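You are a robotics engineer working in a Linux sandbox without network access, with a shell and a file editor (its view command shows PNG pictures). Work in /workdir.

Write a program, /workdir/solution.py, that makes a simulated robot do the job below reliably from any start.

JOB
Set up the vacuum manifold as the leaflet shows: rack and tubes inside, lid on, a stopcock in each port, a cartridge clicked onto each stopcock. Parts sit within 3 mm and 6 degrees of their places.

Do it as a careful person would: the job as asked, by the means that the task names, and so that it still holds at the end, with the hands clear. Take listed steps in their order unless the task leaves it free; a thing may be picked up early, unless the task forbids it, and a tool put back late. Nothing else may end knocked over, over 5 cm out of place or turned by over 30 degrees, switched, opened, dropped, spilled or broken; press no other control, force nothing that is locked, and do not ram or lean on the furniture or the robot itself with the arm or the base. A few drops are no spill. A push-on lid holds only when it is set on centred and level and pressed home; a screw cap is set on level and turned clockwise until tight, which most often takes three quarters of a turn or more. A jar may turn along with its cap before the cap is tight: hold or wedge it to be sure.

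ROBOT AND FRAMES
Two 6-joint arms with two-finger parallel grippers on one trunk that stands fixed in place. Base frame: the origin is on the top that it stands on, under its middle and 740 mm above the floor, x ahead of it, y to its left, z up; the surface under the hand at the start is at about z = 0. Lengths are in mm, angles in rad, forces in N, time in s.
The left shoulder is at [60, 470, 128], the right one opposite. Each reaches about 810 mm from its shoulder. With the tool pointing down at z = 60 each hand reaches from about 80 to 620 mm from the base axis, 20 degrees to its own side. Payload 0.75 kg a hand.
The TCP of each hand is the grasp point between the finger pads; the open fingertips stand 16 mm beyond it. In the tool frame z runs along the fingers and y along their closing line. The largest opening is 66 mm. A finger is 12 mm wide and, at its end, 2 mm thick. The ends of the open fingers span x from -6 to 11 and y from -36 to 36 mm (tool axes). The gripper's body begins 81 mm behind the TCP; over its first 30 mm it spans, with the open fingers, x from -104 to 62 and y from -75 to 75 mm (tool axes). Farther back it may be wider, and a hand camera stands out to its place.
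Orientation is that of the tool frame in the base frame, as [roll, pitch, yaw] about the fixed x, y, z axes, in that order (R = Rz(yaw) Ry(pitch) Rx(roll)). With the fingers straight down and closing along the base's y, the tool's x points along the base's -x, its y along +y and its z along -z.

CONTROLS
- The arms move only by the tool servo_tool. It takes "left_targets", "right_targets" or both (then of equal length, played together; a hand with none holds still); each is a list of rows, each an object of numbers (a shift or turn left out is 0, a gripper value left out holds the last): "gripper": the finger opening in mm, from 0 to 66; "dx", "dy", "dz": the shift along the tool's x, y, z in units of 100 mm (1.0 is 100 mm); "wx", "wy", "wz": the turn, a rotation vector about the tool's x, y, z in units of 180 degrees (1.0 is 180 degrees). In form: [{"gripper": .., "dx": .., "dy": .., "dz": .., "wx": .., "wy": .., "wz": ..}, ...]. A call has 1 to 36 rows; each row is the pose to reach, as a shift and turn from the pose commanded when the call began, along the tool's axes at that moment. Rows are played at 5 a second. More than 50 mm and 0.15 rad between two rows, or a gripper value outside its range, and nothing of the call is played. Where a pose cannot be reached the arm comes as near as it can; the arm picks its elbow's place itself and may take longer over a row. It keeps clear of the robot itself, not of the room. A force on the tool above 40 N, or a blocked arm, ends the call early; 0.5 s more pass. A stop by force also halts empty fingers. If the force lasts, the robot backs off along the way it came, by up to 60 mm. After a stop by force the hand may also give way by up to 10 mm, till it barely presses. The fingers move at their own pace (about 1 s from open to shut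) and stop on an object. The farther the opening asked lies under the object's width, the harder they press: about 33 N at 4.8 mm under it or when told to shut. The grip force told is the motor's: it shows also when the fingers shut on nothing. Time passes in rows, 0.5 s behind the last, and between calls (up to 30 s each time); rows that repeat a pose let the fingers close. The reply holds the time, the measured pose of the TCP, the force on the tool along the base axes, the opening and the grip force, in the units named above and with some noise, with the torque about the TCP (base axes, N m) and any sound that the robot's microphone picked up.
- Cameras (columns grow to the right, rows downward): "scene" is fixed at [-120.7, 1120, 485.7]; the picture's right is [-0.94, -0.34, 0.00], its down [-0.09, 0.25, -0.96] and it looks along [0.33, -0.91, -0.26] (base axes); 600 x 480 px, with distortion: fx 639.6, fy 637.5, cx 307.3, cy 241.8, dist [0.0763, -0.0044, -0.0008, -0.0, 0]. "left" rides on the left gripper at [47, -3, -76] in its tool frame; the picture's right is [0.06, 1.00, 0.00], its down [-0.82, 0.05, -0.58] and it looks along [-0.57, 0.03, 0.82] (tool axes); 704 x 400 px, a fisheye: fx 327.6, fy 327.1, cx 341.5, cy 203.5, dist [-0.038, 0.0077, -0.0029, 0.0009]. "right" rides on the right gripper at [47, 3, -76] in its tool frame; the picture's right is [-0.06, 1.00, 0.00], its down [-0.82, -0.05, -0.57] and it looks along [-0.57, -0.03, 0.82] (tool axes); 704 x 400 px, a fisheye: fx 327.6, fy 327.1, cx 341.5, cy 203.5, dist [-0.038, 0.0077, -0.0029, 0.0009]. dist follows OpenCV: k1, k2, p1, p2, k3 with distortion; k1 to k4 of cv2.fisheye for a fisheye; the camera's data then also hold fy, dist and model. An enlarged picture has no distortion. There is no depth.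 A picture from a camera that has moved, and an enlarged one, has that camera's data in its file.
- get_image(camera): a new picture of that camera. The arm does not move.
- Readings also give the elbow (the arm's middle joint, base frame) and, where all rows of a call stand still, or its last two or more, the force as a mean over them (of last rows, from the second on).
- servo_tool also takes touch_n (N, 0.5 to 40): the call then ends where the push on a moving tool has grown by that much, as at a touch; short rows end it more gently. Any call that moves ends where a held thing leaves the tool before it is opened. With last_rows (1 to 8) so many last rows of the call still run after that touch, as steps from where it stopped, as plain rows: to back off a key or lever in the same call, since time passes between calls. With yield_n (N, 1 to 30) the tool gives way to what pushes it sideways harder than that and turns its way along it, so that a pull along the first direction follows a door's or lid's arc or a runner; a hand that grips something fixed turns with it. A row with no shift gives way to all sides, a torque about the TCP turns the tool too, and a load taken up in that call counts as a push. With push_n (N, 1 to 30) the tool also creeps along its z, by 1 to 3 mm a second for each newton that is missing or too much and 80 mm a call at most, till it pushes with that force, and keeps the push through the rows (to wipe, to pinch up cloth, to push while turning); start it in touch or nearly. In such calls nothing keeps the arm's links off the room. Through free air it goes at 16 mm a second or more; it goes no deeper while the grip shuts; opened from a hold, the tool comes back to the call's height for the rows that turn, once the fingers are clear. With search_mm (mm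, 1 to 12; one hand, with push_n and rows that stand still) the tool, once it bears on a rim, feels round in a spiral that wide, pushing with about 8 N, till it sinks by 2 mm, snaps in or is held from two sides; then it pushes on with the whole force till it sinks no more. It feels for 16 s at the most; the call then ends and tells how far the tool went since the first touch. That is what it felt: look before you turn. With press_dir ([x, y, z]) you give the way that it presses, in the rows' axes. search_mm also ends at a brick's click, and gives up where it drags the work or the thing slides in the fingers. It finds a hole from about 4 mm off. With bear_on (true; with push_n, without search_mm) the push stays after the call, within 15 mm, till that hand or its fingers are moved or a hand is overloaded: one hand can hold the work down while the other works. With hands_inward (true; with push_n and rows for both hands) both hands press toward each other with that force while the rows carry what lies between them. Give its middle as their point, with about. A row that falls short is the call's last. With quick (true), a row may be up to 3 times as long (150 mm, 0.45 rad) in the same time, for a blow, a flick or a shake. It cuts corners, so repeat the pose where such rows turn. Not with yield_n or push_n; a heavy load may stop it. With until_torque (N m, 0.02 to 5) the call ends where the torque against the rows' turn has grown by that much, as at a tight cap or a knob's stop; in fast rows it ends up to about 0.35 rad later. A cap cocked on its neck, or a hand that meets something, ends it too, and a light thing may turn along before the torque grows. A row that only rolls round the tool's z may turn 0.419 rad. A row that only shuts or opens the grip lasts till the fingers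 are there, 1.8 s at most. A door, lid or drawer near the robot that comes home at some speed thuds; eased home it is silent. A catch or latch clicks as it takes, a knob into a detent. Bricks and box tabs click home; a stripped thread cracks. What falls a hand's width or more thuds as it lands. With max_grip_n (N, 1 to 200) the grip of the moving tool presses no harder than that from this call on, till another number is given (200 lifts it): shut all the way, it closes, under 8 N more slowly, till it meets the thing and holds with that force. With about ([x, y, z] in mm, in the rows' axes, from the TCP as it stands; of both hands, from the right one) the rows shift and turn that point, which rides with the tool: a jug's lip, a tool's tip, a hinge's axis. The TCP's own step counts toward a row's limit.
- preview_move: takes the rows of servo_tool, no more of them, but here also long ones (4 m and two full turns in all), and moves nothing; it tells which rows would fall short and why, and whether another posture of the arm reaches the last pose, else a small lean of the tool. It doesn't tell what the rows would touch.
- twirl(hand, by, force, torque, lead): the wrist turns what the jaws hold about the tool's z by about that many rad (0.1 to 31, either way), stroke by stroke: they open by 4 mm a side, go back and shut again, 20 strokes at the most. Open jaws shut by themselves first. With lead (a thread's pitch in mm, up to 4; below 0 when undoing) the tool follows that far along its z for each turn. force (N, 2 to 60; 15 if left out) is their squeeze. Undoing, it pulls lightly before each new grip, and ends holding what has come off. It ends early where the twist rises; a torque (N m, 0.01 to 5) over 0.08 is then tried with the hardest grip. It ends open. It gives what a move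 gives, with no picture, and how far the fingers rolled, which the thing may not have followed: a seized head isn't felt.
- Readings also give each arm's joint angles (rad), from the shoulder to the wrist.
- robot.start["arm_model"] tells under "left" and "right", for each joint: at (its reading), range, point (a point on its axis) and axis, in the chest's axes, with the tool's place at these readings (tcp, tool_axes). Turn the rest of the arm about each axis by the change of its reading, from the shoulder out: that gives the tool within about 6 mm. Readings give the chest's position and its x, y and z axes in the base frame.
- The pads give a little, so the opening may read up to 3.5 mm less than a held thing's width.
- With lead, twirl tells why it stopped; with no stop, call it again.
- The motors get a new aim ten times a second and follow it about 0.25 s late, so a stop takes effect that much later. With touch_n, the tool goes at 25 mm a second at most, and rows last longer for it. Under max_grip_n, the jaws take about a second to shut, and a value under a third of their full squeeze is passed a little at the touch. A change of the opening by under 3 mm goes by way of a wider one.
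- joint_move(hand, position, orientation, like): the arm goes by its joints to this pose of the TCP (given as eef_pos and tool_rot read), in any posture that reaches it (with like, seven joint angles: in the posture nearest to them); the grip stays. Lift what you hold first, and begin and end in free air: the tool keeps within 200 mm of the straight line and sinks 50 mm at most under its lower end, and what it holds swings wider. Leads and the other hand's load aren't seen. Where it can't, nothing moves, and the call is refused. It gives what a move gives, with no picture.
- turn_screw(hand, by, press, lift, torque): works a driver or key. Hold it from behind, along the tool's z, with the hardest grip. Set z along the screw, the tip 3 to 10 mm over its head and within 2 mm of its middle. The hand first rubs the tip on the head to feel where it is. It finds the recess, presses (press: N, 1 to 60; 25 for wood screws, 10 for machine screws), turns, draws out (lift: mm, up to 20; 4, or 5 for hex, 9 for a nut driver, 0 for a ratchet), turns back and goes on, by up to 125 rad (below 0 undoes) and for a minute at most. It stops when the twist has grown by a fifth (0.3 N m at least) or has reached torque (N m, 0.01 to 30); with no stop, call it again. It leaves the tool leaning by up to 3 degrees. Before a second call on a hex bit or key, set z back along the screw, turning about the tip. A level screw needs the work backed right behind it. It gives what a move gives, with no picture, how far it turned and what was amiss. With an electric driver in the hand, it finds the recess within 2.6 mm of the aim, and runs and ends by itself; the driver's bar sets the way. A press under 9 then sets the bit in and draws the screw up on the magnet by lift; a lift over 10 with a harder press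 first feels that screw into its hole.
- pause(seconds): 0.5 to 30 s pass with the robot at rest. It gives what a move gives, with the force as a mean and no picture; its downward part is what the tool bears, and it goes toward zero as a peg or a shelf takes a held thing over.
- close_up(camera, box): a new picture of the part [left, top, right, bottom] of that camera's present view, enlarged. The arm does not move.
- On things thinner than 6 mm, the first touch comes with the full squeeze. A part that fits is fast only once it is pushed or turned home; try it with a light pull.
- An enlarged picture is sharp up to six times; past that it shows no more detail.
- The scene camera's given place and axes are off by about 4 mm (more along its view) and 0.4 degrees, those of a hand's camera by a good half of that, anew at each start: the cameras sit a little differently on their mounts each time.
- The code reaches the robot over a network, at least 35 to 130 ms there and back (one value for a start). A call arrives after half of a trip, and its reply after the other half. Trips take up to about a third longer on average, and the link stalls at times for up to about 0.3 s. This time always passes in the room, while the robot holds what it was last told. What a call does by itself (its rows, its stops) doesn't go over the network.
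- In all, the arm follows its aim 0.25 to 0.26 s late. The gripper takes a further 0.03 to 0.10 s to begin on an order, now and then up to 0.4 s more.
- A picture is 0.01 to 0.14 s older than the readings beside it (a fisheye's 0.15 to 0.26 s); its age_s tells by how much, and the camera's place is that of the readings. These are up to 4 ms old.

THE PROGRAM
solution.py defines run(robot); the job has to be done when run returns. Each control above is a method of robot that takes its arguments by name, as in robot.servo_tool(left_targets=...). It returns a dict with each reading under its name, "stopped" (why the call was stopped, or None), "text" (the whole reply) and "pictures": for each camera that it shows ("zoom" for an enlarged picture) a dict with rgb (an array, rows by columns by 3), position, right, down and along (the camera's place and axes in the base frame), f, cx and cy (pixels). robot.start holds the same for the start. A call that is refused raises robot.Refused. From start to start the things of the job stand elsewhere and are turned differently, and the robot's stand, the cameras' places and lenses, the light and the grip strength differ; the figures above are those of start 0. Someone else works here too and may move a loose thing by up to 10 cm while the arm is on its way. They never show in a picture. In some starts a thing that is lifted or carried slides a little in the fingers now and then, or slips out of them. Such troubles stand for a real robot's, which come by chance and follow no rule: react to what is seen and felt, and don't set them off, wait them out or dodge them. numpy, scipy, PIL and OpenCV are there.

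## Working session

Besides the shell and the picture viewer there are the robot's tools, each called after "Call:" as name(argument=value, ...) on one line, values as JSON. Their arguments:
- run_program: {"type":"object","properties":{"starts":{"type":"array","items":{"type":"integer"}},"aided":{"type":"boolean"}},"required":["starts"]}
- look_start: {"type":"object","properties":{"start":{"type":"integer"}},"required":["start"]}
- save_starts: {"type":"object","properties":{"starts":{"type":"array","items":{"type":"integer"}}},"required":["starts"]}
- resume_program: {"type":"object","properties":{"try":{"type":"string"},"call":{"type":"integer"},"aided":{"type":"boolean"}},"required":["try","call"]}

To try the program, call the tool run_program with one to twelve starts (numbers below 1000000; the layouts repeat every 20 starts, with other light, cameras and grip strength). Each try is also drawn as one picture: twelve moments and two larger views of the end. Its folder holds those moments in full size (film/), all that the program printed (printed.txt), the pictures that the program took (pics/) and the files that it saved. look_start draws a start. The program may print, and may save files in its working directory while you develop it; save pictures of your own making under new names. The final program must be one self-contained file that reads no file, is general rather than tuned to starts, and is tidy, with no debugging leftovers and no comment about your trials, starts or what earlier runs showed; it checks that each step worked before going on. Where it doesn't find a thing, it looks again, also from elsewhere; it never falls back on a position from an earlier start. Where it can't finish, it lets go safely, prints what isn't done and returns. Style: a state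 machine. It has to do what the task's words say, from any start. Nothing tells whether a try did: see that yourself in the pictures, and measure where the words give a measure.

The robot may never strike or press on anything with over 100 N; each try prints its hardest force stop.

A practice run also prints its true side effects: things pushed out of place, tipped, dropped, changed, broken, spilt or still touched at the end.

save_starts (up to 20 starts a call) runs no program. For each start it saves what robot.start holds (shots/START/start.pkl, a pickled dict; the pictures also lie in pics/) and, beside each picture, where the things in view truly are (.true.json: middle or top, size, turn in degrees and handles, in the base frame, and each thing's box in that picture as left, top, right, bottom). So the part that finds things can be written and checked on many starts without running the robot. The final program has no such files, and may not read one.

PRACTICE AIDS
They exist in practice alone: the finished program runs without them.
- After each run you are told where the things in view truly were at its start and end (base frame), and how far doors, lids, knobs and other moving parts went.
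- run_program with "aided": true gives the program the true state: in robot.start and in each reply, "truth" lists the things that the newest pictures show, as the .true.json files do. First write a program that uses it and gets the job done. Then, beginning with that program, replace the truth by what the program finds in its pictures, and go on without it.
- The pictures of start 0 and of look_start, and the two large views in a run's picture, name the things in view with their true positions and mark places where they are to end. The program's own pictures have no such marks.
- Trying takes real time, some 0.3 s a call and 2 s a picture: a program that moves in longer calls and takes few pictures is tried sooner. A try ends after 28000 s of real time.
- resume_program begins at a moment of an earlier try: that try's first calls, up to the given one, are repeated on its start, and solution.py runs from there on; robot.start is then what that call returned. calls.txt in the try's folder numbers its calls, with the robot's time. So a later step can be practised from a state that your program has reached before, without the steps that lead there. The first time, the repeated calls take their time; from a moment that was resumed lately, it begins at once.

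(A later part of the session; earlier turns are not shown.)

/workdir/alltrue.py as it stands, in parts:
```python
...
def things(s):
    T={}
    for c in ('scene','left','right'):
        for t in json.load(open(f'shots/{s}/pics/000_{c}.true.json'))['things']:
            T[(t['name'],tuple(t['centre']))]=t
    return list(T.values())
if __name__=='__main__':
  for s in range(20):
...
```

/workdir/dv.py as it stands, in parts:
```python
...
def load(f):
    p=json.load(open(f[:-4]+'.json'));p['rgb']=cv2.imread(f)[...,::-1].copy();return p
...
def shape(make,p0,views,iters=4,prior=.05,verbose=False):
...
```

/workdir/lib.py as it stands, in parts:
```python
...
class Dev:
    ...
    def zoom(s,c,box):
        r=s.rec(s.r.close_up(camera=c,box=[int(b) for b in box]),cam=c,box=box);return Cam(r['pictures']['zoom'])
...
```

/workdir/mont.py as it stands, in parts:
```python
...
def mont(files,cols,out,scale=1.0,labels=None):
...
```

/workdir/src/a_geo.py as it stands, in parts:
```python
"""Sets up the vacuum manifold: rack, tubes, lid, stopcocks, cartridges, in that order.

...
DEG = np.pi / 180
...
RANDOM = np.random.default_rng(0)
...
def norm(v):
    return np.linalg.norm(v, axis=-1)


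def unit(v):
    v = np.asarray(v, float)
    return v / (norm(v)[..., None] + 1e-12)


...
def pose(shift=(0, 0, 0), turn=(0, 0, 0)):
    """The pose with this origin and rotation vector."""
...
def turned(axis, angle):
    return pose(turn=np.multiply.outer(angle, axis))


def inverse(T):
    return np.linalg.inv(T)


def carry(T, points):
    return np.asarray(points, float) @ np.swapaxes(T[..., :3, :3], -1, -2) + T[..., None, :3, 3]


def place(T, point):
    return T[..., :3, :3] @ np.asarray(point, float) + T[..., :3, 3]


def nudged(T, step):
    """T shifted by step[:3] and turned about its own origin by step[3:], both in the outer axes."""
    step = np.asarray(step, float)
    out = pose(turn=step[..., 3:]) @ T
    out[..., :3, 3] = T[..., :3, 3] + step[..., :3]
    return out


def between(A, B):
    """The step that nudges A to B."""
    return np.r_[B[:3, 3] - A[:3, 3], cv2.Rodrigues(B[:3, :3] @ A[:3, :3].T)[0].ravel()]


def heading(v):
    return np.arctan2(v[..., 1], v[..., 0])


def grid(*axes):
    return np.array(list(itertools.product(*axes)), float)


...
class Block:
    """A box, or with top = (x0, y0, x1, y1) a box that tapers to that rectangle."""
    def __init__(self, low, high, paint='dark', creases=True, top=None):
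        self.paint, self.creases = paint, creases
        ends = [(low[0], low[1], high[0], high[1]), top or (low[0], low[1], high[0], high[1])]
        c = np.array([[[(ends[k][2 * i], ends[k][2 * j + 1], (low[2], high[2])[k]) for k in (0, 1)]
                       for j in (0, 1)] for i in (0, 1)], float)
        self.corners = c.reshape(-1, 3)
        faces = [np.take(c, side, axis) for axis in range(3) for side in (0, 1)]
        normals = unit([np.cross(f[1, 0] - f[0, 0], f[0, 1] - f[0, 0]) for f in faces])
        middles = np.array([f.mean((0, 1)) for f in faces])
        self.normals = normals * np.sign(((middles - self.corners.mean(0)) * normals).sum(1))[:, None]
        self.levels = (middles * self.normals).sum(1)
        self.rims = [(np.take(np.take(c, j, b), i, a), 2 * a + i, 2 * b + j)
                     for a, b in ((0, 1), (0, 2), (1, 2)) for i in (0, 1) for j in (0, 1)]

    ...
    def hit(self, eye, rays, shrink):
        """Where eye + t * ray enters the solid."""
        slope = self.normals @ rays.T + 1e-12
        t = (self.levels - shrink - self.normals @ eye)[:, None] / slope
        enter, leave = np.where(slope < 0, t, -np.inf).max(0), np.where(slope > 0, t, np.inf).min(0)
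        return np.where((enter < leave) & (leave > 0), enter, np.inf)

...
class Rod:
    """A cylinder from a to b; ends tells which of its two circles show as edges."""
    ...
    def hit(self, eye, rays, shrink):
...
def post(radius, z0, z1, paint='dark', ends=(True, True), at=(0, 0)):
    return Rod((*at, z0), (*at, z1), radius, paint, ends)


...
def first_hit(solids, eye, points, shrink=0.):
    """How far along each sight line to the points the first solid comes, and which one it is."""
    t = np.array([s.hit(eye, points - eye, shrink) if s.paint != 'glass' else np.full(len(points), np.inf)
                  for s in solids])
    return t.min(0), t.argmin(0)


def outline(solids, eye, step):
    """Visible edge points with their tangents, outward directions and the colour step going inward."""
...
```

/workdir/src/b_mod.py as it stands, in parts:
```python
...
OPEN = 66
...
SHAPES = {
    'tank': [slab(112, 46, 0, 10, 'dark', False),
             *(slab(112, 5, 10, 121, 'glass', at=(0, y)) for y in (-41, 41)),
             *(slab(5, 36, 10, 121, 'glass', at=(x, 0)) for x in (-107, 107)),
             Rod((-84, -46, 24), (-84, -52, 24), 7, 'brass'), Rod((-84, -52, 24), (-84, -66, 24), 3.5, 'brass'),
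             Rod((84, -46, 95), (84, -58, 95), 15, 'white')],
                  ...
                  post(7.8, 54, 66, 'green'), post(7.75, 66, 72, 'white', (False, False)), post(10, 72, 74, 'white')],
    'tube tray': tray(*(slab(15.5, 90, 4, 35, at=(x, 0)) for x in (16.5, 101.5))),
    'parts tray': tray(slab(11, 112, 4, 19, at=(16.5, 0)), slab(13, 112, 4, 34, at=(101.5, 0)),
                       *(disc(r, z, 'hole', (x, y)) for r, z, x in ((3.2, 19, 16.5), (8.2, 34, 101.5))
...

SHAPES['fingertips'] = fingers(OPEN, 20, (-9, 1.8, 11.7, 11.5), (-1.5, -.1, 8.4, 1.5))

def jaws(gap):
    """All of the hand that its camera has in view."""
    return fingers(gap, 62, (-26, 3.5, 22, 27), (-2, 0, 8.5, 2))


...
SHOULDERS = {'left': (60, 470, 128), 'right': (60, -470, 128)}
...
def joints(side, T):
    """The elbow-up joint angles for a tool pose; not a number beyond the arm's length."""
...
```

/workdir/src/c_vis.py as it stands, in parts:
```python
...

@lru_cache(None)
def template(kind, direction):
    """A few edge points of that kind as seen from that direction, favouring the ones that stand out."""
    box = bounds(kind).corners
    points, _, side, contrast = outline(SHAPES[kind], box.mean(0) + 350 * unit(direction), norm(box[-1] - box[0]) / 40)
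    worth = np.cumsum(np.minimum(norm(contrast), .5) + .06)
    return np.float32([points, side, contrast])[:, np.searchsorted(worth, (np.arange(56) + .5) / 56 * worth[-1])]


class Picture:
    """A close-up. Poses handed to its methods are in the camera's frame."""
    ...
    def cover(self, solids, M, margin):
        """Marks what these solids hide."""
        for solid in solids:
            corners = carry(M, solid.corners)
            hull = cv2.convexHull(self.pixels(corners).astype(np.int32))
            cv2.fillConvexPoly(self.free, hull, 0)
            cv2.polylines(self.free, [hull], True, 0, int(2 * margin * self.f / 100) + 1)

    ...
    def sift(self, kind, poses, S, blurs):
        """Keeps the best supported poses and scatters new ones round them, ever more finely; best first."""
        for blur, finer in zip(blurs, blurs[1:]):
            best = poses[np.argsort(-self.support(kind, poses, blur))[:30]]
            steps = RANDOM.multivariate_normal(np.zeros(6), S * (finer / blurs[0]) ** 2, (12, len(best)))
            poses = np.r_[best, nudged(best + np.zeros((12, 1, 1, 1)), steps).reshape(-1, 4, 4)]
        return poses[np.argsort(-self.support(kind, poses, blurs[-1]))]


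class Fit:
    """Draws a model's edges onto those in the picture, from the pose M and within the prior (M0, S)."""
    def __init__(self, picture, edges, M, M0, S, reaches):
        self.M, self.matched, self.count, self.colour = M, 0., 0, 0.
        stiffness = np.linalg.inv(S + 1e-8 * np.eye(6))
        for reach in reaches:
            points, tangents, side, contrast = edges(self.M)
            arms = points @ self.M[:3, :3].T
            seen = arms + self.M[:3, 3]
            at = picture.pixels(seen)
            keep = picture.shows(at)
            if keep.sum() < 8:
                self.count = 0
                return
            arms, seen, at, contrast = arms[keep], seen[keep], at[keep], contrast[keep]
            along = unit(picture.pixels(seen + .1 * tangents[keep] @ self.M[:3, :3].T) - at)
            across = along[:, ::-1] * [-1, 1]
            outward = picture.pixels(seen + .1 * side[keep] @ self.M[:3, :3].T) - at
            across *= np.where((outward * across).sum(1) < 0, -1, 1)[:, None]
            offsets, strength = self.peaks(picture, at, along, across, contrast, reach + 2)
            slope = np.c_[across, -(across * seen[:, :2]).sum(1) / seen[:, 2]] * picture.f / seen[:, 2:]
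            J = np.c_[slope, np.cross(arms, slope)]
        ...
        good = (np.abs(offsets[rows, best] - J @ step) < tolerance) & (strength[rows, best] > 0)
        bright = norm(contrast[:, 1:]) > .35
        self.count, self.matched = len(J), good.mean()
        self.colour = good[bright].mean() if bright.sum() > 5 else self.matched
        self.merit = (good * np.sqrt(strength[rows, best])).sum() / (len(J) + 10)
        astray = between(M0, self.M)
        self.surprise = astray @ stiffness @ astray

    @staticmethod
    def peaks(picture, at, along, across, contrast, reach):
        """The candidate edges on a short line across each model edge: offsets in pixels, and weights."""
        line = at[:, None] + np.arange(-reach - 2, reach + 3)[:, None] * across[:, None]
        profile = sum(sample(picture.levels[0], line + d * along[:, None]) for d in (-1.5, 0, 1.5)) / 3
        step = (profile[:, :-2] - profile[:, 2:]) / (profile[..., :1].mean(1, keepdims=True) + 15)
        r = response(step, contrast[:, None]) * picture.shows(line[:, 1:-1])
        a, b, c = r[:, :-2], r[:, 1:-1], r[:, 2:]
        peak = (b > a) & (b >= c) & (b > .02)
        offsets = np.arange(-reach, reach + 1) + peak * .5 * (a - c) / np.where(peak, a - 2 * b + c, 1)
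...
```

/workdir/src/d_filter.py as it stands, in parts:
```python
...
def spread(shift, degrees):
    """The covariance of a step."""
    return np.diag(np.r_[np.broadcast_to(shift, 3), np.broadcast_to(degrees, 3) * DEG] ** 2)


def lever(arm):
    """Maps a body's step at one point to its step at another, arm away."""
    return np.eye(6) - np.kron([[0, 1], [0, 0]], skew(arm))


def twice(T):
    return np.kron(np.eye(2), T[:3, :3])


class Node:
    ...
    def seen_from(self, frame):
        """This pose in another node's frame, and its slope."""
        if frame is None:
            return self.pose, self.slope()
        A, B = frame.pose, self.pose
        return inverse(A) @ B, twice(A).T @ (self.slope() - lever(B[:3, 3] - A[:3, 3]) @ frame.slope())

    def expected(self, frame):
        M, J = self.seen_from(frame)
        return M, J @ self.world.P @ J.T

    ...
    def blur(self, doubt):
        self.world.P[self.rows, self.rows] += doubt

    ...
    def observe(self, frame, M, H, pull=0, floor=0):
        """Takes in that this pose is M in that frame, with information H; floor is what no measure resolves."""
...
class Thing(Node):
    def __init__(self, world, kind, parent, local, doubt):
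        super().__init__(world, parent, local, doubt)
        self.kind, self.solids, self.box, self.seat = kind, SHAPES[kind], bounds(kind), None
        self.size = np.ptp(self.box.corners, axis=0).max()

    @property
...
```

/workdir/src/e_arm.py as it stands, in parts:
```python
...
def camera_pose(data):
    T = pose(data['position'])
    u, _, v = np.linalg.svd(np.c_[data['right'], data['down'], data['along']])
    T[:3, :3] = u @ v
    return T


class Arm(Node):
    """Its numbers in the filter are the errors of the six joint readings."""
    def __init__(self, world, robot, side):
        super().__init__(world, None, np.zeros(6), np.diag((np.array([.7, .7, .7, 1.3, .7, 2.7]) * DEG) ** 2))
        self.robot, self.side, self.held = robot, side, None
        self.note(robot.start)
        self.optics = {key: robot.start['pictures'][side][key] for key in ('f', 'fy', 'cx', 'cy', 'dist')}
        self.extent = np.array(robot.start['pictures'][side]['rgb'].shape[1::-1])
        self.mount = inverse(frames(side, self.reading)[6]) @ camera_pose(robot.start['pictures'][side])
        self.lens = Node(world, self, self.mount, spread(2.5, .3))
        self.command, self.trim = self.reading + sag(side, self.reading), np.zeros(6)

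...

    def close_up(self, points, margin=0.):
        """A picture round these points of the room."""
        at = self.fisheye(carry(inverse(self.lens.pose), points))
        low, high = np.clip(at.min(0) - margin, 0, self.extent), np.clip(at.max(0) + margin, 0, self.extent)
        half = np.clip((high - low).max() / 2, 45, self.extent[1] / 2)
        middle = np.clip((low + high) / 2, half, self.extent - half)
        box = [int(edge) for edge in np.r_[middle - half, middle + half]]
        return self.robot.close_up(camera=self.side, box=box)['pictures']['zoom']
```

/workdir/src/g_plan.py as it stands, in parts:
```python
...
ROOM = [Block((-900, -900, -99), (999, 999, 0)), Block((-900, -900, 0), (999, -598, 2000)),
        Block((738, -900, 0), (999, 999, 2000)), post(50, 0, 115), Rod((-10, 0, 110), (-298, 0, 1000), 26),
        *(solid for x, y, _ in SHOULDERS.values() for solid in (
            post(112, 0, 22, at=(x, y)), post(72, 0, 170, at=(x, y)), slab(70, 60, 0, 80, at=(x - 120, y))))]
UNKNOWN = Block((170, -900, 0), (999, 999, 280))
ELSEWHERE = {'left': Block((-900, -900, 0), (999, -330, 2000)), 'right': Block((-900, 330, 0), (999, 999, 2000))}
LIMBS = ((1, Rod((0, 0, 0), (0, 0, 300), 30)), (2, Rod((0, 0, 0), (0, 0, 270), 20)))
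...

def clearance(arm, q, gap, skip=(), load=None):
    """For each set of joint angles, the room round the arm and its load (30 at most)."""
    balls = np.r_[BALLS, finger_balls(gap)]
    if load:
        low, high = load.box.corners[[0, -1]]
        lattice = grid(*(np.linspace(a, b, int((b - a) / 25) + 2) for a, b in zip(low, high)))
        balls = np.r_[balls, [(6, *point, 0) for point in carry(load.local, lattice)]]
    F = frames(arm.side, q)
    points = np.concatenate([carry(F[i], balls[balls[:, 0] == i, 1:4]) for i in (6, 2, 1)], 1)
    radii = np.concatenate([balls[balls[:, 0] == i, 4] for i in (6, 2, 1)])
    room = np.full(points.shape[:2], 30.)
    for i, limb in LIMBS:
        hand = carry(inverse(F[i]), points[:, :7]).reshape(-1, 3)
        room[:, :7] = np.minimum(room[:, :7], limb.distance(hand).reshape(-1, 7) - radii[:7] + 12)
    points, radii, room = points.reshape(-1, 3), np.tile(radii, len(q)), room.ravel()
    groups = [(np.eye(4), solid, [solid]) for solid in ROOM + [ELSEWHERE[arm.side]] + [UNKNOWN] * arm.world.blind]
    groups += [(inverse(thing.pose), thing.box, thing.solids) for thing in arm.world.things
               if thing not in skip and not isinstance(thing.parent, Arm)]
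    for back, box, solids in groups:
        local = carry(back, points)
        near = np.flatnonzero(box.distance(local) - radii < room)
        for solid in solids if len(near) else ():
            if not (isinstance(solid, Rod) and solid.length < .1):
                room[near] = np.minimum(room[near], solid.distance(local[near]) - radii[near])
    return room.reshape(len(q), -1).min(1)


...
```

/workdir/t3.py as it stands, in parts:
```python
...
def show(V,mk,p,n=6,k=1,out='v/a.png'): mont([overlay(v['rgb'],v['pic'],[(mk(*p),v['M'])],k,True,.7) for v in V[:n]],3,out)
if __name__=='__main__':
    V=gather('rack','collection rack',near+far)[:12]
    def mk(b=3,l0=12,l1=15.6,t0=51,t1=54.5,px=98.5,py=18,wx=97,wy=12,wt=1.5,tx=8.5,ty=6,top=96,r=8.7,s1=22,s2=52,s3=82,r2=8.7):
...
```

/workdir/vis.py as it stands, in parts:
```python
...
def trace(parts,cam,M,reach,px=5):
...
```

View /workdir/v/a.png

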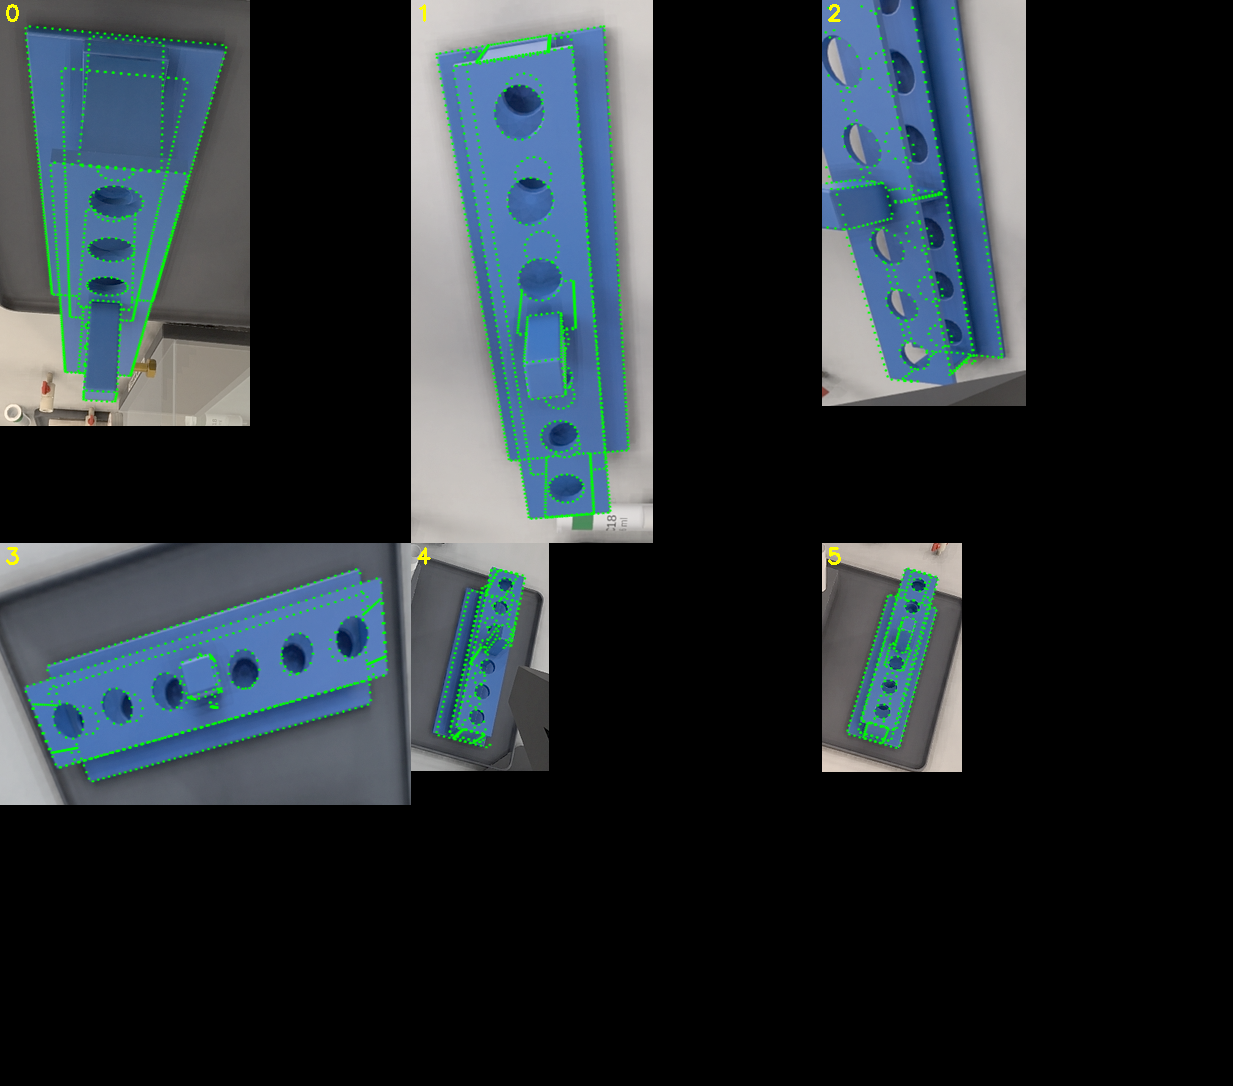

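```bash
cd /workdir; cat > src/f_world.py <<'EOF'


# ---------------------------------------------------------------- what is where

BIG = ('tube tray', 'parts tray', 'rack', 'lid', 'tank')
MARKS = {'stopcock': ('red', 45, ((0, 6, 17.4), (0, -9, 17.4))), 'cartridge': ('green', 170, ((0, 0, 60),))}  # mm2, places
ON_TABLE = Block((-60, -590, -10), (730, 590, 100))


class World:
    """The filter's covariance P, the things found so far, and hints: where colours suggest a small part."""

    def __init__(self):
        self.P, self.nodes, self.things, self.hints = np.zeros((0, 0)), [], [], []
        self.clutter = 280

    def all(self, kind):
        return [thing for thing in self.things if thing.kind == kind]

    def the(self, kind):
        return next(iter(self.all(kind)), None)

    def add(self, kind, parent, local, doubt):
        self.things.append(Thing(self, kind, parent, local, doubt))
        return self.things[-1]

    def forget(self, thing):
        self.things.remove(thing)

    def hidden(self, eye, points, but=None):
        """Which of these points the known things hide from the eye."""
        out = first_hit(POLE, eye, points)[0] < 1
        for thing in self.things:
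            back = inverse(thing.pose)
            start, ends = place(back, eye), carry(back, points)
            near = np.flatnonzero(thing.box.hit(start, ends - start, 0) < 1)
            if len(near) and thing is not but:
                out[near] |= first_hit(thing.solids, start, ends[near], -.2)[0] < 1 - 1.5 / norm(ends[near] - start)
        return out

    def edges(self, picture, kind, but=None):
        """A function from a pose in the camera's frame to the edges that would show."""
        C = picture.arm.lens.pose

        def visible(M):
            found = outline(SHAPES[kind], inverse(M)[:3, 3], max(5 * norm(M[:3, 3]) / picture.f, .4))
            keep = found[0][:, 2] > -2 if kind == 'fingertips' else ~self.hidden(C[:3, 3], carry(C @ M, found[0]), but)
            return [column[keep] for column in found]
        return visible

    def share(self, picture, kind, M, but=None):
        """How much of the outline shows."""
        C, points = picture.arm.lens.pose, outline(SHAPES[kind], inverse(M)[:3, 3], bounds(kind).size / 20)[0]
        shows = picture.shows(picture.pixels(carry(M, points))) & (carry(M, points)[:, 2] > 20)
        return np.mean(shows & ~self.hidden(C[:3, 3], carry(C @ M, points), but)) if shows.any() else 0.

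    def locate(self, picture, thing, extra=0):
        """The best fit within what is known of the thing's pose, widened by extra."""
        M0, S = thing.expected(picture.arm.lens)
        S, edges, pixel = S + extra, self.edges(picture, thing.kind, thing), norm(M0[:3, 3]) / picture.f
        doubt = np.sqrt(np.trace(S[:2, :2]) + np.trace(S[3:, 3:]) * (thing.box.size / 4) ** 2)
        S = S + resolution(thing, M0)
        fit = Fit(picture, edges, M0, M0, S, (int(np.clip(2 * doubt / pixel, 5, 14)), 5, 3))
        if doubt > 3 * pixel and fit.matched < .8:
            blurs = np.geomspace(np.clip(doubt / 2, 2 * pixel, thing.box.size / 10), max(1.5 * pixel, .4), 4)
            start = picture.sift(thing.kind, nudged(M0 + np.zeros((400, 1, 1)), scatter(S, 400)), S / 4, blurs)[0]
            fit = max(fit, Fit(picture, edges, start, M0, S, (7, 4, 3)), key=lambda f: f.merit)
        return fit

    def track(self, picture, thing, loose=True):
        """Refits a known thing, allowing a loose one to have shifted. True: seen, False: gone, None: out of sight."""
        lens = picture.arm.lens
        if self.share(picture, thing.kind, thing.seen_from(lens)[0], thing) < .2:
            return None
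        for extra in (0 * np.eye(6), spread(3, 400 / thing.box.size))[:1 + loose]:
            fit = self.locate(picture, thing, extra)
            if fit.count < 25:
                return None
            if fit.sound():
                thing.blur(extra)
                thing.observe(lens, fit.M, fit.H, fit.pull, resolution(thing, fit.M))
                return True
        return False

    def propose(self, picture, kind, poses, doubt, blurs):
        """The best fit that a search among these poses in the room leads to, either way round."""
        C, S = picture.arm.lens.expected(None)
        best = picture.sift(kind, inverse(C) @ poses, twice(C).T @ doubt @ twice(C), blurs)[0]
        moved = lever((C @ best)[:3, 3] - C[:3, 3])
        S = twice(C).T @ (4 * doubt + moved @ S @ moved.T) @ twice(C)
        fits = [Fit(picture, self.edges(picture, kind), M, M, S, (8, 5, 3)) for M in (best, best @ turned(Z, np.pi))]
        return max(fits, key=lambda fit: fit.merit)

    def discover(self, picture):
        """Searches the picture for the big things that are still missing; they stand upright."""
        for kind in BIG:
            if self.the(kind):
                continue
            C, free = picture.arm.lens.pose, picture.free.copy()
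            for thing in self.things:
                if 'tray' in thing.kind and kind not in ('rack', 'lid'):
                    picture.cover(thing.solids[:1], inverse(C) @ thing.pose, 1)
            pixels = RANDOM.uniform(0, free.shape[::-1], (16000, 2))
            rays = picture.rays(pixels[picture.shows(pixels)]) @ C[:3, :3].T
            places = C[:3, 3] - rays * C[2, 3] / np.minimum(rays[:, 2:], -.01)
            places = places[ON_TABLE.distance(places) < 0]
            if len(places) > 500:
                poses = pose(places, np.outer(RANDOM.uniform(-np.pi, np.pi, len(places)), Z))
                fit = self.propose(picture, kind, poses, spread((10, 10, 5), (1.5, 1.5, 6)), (12, 12, 8, 5, 3, 2))
                if kind == 'tube tray' or kind == 'parts tray':
                    other = 'tube tray' if kind == 'parts tray' else 'parts tray'
                    rival = self.propose(picture, other, np.array([C @ fit.M]), spread(2, .3), (2, 2))
                    kind, fit = max((kind, fit), (other, rival), key=lambda pair: pair[1].merit)
                if fit.sound() and self.share(picture, kind, fit.M) > .65 and not self.the(kind):
                    self.adopt(picture, kind, fit)
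            picture.free = free

    def adopt(self, picture, kind, fit):
        """Adds a big thing, on the table or on the tray under it."""
        lens = picture.arm.lens
        W = lens.pose @ fit.M
        raised = kind in ('rack', 'lid')
        level = pose((*W[:2, 3], 2 * raised), heading(W[:3, 0]) * Z)
        thing = self.add(kind, None, level, spread((30, 30, .2 + 2 * raised), (.05 + .5 * raised,) * 2 + (20,)))
        thing.observe(lens, fit.M, fit.H, fit.pull, resolution(thing, fit.M))
        if kind == 'tube tray':
            for x, y in grid((16.5, 101.5), (-62, 0, 62)):
                self.add('tube', thing, pose((x, y, 4)), spread((1, 1, .5), 1))


def resolution(thing, M):
    """The covariance of what one picture cannot tell about a pose in the camera's frame."""
    size, distance, ray = thing.box.size, norm(M[:3, 3]), unit(M[:3, 3])
    R = spread(.08 + distance / 1800, 14 / size + distance / 5000)
    R[:3, :3] += np.outer(ray, ray) * (distance * (.1 / size + .002)) ** 2
    return R
EOF
python3 - <<'EOF'
s=open('src/c_vis.py').read()
s=s.replace("self.M, self.matched, self.count, self.colour = M, 0., 0, 0.","self.M, self.count, self.matched, self.colour, self.merit, self.surprise = M, 0, 0., 0., 0., 0.")
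s=s.replace("""                self.count = 0
                return""","""                return""")
s=s.replace('''    @staticmethod
    def peaks''','''    def sound(self):
        return self.matched > .55 and self.colour > .45 and self.surprise < 30

    @staticmethod
    def peaks''')
s=s.replace("steps = RANDOM.multivariate_normal(np.zeros(6), S * (finer / blurs[0]) ** 2, (12, len(best)))","steps = scatter(S * (finer / blurs[0]) ** 2, (12, len(best)))")
s=s.replace("box = bounds(kind).corners\n    points, _, side, contrast = outline(SHAPES[kind], box.mean(0) + 350 * unit(direction), norm(box[-1] - box[0]) / 40)","box = bounds(kind)\n    points, _, side, contrast = outline(SHAPES[kind], box.corners.mean(0) + 350 * unit(direction), box.size / 35)")
open('src/c_vis.py','w').write(s)
s=open('src/a_geo.py').read()
s=s.replace("        self.corners = c.reshape(-1, 3)\n","        self.corners, self.size = c.reshape(-1, 3), max(np.subtract(high, low))\n")
s=s.replace('''def heading(v):''','''def scatter(S, shape):
    return RANDOM.multivariate_normal(np.zeros(6), S, shape, check_valid='ignore')


def heading(v):''')
open('src/a_geo.py','w').write(s)
s=open('src/d_filter.py').read()
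s=s.replace("        self.size = np.ptp(self.box.corners, axis=0).max()\n","")
open('src/d_filter.py','w').write(s)
s=open('src/g_plan.py').read()
s=s.replace("Block((738, -900, 0), (999, 999, 2000)), post(50, 0, 115), Rod((-10, 0, 110), (-298, 0, 1000), 26),","Block((738, -900, 0), (999, 999, 2000)), *POLE,")
s=s.replace("UNKNOWN = Block((170, -900, 0), (999, 999, 280))\n","")
s=s.replace("def clearance(arm, q, gap, skip=(), load=None):","def clearance(arm, q, gap, skip=(), load=None, clutter=0):")
s=s.replace("ROOM + [ELSEWHERE[arm.side]] + [UNKNOWN] * arm.world.blind]","ROOM + [ELSEWHERE[arm.side]]]\n    groups += [(pose(-clutter * Z), CLUTTER, [CLUTTER])] * (clutter > 0)")
s=s.replace("ELSEWHERE = {","CLUTTER = Block((-900, -900, -900), (999, 999, 0))\nELSEWHERE = {")
open('src/g_plan.py','w').write(s)
s=open('src/b_mod.py').read()
s=s.replace('''@lru_cache(None)
def bounds''','''POLE = [post(50, 0, 115), Rod((-10, 0, 110), (-298, 0, 1000), 26)]


@lru_cache(None)
def bounds''').replace("}\n\n\nPOLE","}\nPOLE")
open('src/b_mod.py','w').write(s)
s=open('src/e_arm.py').read()
s=s.replace('''    def close_up(self, points, margin=0.):
        """A picture round these points of the room."""''','''    def close_up(self, points, margin=0.):
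        """A picture round these points of the room, with the fingers masked."""''')
s=s.replace('''        return self.robot.close_up(camera=self.side, box=box)['pictures']['zoom']
''','''        return self.develop(self.robot.close_up(camera=self.side, box=box)['pictures']['zoom'])

    def develop(self, data):
        self.reading = joints(self.side, camera_pose(data) @ inverse(self.mount))
        picture = Picture(data, self)
        if self.gap > OPEN - 1.5 and self.tips.expected(self.lens)[1][0, 0] > .2 ** 2:
            self.world.track(picture, self.tips, False)
        picture.cover(jaws(self.gap), inverse(self.lens.local), 1 + 2 * np.sqrt(self.lens.expected(self)[1][0, 0]))
        return picture
''')
s=s.replace('''        self.command, self.trim''','''        self.tips = Thing(world, 'fingertips', self, np.eye(4), spread(.3, .2))
        self.command, self.trim''')
open('src/e_arm.py','w').write(s)
EOF
cat >> dv.py <<'EOF'
class Fake:
    def __init__(s,st): s.start=pickle.load(open(f'/workdir/shots/{st%20}/start.pkl','rb'))
COL={'tank':(0,255,0),'rack':(0,255,255),'lid':(0,0,255),'tube tray':(255,0,255),'parts tray':(255,255,0),'tube':(0,128,255),'stopcock':(255,0,0),'cartridge':(0,0,255),'leaflet':(0,200,0),'fingertips':(0,255,0)}
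def draw(rgb,pic,w,k=1.,gamma=.8,only=None):
    img=(255*(rgb[...,::-1]/255.)**gamma).astype(np.uint8);img=cv2.resize(img,None,fx=k,fy=k,interpolation=cv2.INTER_CUBIC if k>1 else cv2.INTER_AREA)
    for t in w.things:
        M=t.seen_from(pic.arm.lens)[0]
        if M[2,3]<20 or (only and t.kind not in only) or w.share(pic,t.kind,M,t)==0: continue
        P=w.edges(pic,t.kind,t)(M)[0];u=pic.pixels(carry(M,P));u=(u[pic.shows(u)]+.5)*k-.5
        for p in u[::1 if k>.8 else 2]: cv2.circle(img,(int(p[0]*16),int(p[1]*16)),10,COL[t.kind],-1,cv2.LINE_AA,4)
    return img
EOF
cat > t2.py <<'EOF'
from dv import *
from alltrue import things
NM={'vacuum tank':'tank','collection rack':'rack','manifold lid':'lid'}
def replay(st,verbose=True):
    w=World();R=Fake(st);arms={s:Arm(w,R,s) for s in SHOULDERS};ims=[];views=[]
    for i,f in enumerate(sorted(glob.glob(f'runs/011_start{st}/pics/*zoom.png'))):
        p=load(f);a=arms['left' if i<3 else 'right'];a.gap=66;t=time.time();pic=a.develop(p)
        r=[(th.kind[:6],w.track(pic,th)) for th in sorted(w.things,key=lambda t:-t.box.size)];n=len(w.things)
        w.discover(pic)
        if verbose: print(i,[f'{k}{"+" if v else "-"}' for k,v in r if v is not None],'new',[t.kind for t in w.things[n:] if t.kind!='tube'],round(time.time()-t,1))
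        ims.append(draw(p['rgb'],pic,w,.7));views.append((a,p))
    o=''
    for t in things(st%20):
        if t['name'] in NM:
            th=w.the(NM[t['name']])
            if th: W=th.pose;o+=f"{th.kind} {(place(W,(0,-10*(th.kind=='tank'),0))-(*t['centre'][:2],t['foot_top_z'][0])).round(1)} {(heading(W[:3,0])/DEG-t['yaw']+90)%360-90:.1f} | "
            else: o+=t['name']+' MISSING | '
    print(st,o,[(w.the(k).pose[:2,3].round(0).tolist(),round(heading(w.the(k).pose[:3,0])/DEG)) for k in BIG[:2] if w.the(k)])
    if verbose:
        for a in arms.values(): print(a.local/DEG,np.sqrt(np.diag(w.P)[a.rows])/DEG,between(a.mount,a.lens.local)*[1,1,1,57,57,57])
    return w,ims,views
if __name__=='__main__':
    for st in map(int,sys.argv[1:]):
        w,ims,views=replay(st,len(sys.argv)<3);mont(ims,4,'v/a.png');pickle.dump((w.P,),open('v/x.pkl','wb'))
EOF
python3 t2.py 42
```

```text
0 [] new ['tube tray', 'rack'] 7.5
1 ['tube t+', 'rack-', 'tube+', 'tube+', 'tube+', 'tube+', 'tube+', 'tube+'] new ['parts tray', 'tank'] 3.7
2 ['tube t+', 'parts +', 'tank-', 'rack-', 'tube+', 'tube+', 'tube+', 'tube+', 'tube+', 'tube+'] new ['lid'] 2.7
3 ['tube t+', 'parts +', 'tank-', 'lid+', 'rack+', 'tube+'] new [] 2.1
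4 ['parts +', 'tank-', 'lid+'] new [] 1.3
5 ['tube t+', 'parts +', 'tank+', 'lid+'] new [] 1.4
6 ['tube t+', 'parts +', 'tank-', 'lid+'] new [] 1.1
7 ['parts +', 'lid+'] new [] 0.5
42 tank [ 5.2 -1.3  1.5] -0.4 | rack [6.7 1.2 1.1] 179.8 | lid [ 4.9 -1.9 -0.3] 179.5 |  [([355.0, 269.0], 0), ([352.0, -281.0], 0)]
[ 0.32 -0.07  0.78 -0.1  -0.35  0.89] [0.19 0.28 0.35 0.19 0.24 0.3 ] [ 0.55 -1.19 -2.03  0.36 -0.29  0.12]
[ 0.01 -0.51 -0.1  -0.54 -0.38  0.38] [0.22 0.31 0.29 0.17 0.28 0.23] [-0.47  0.93 -2.2   0.04  0.23  0.07]
```

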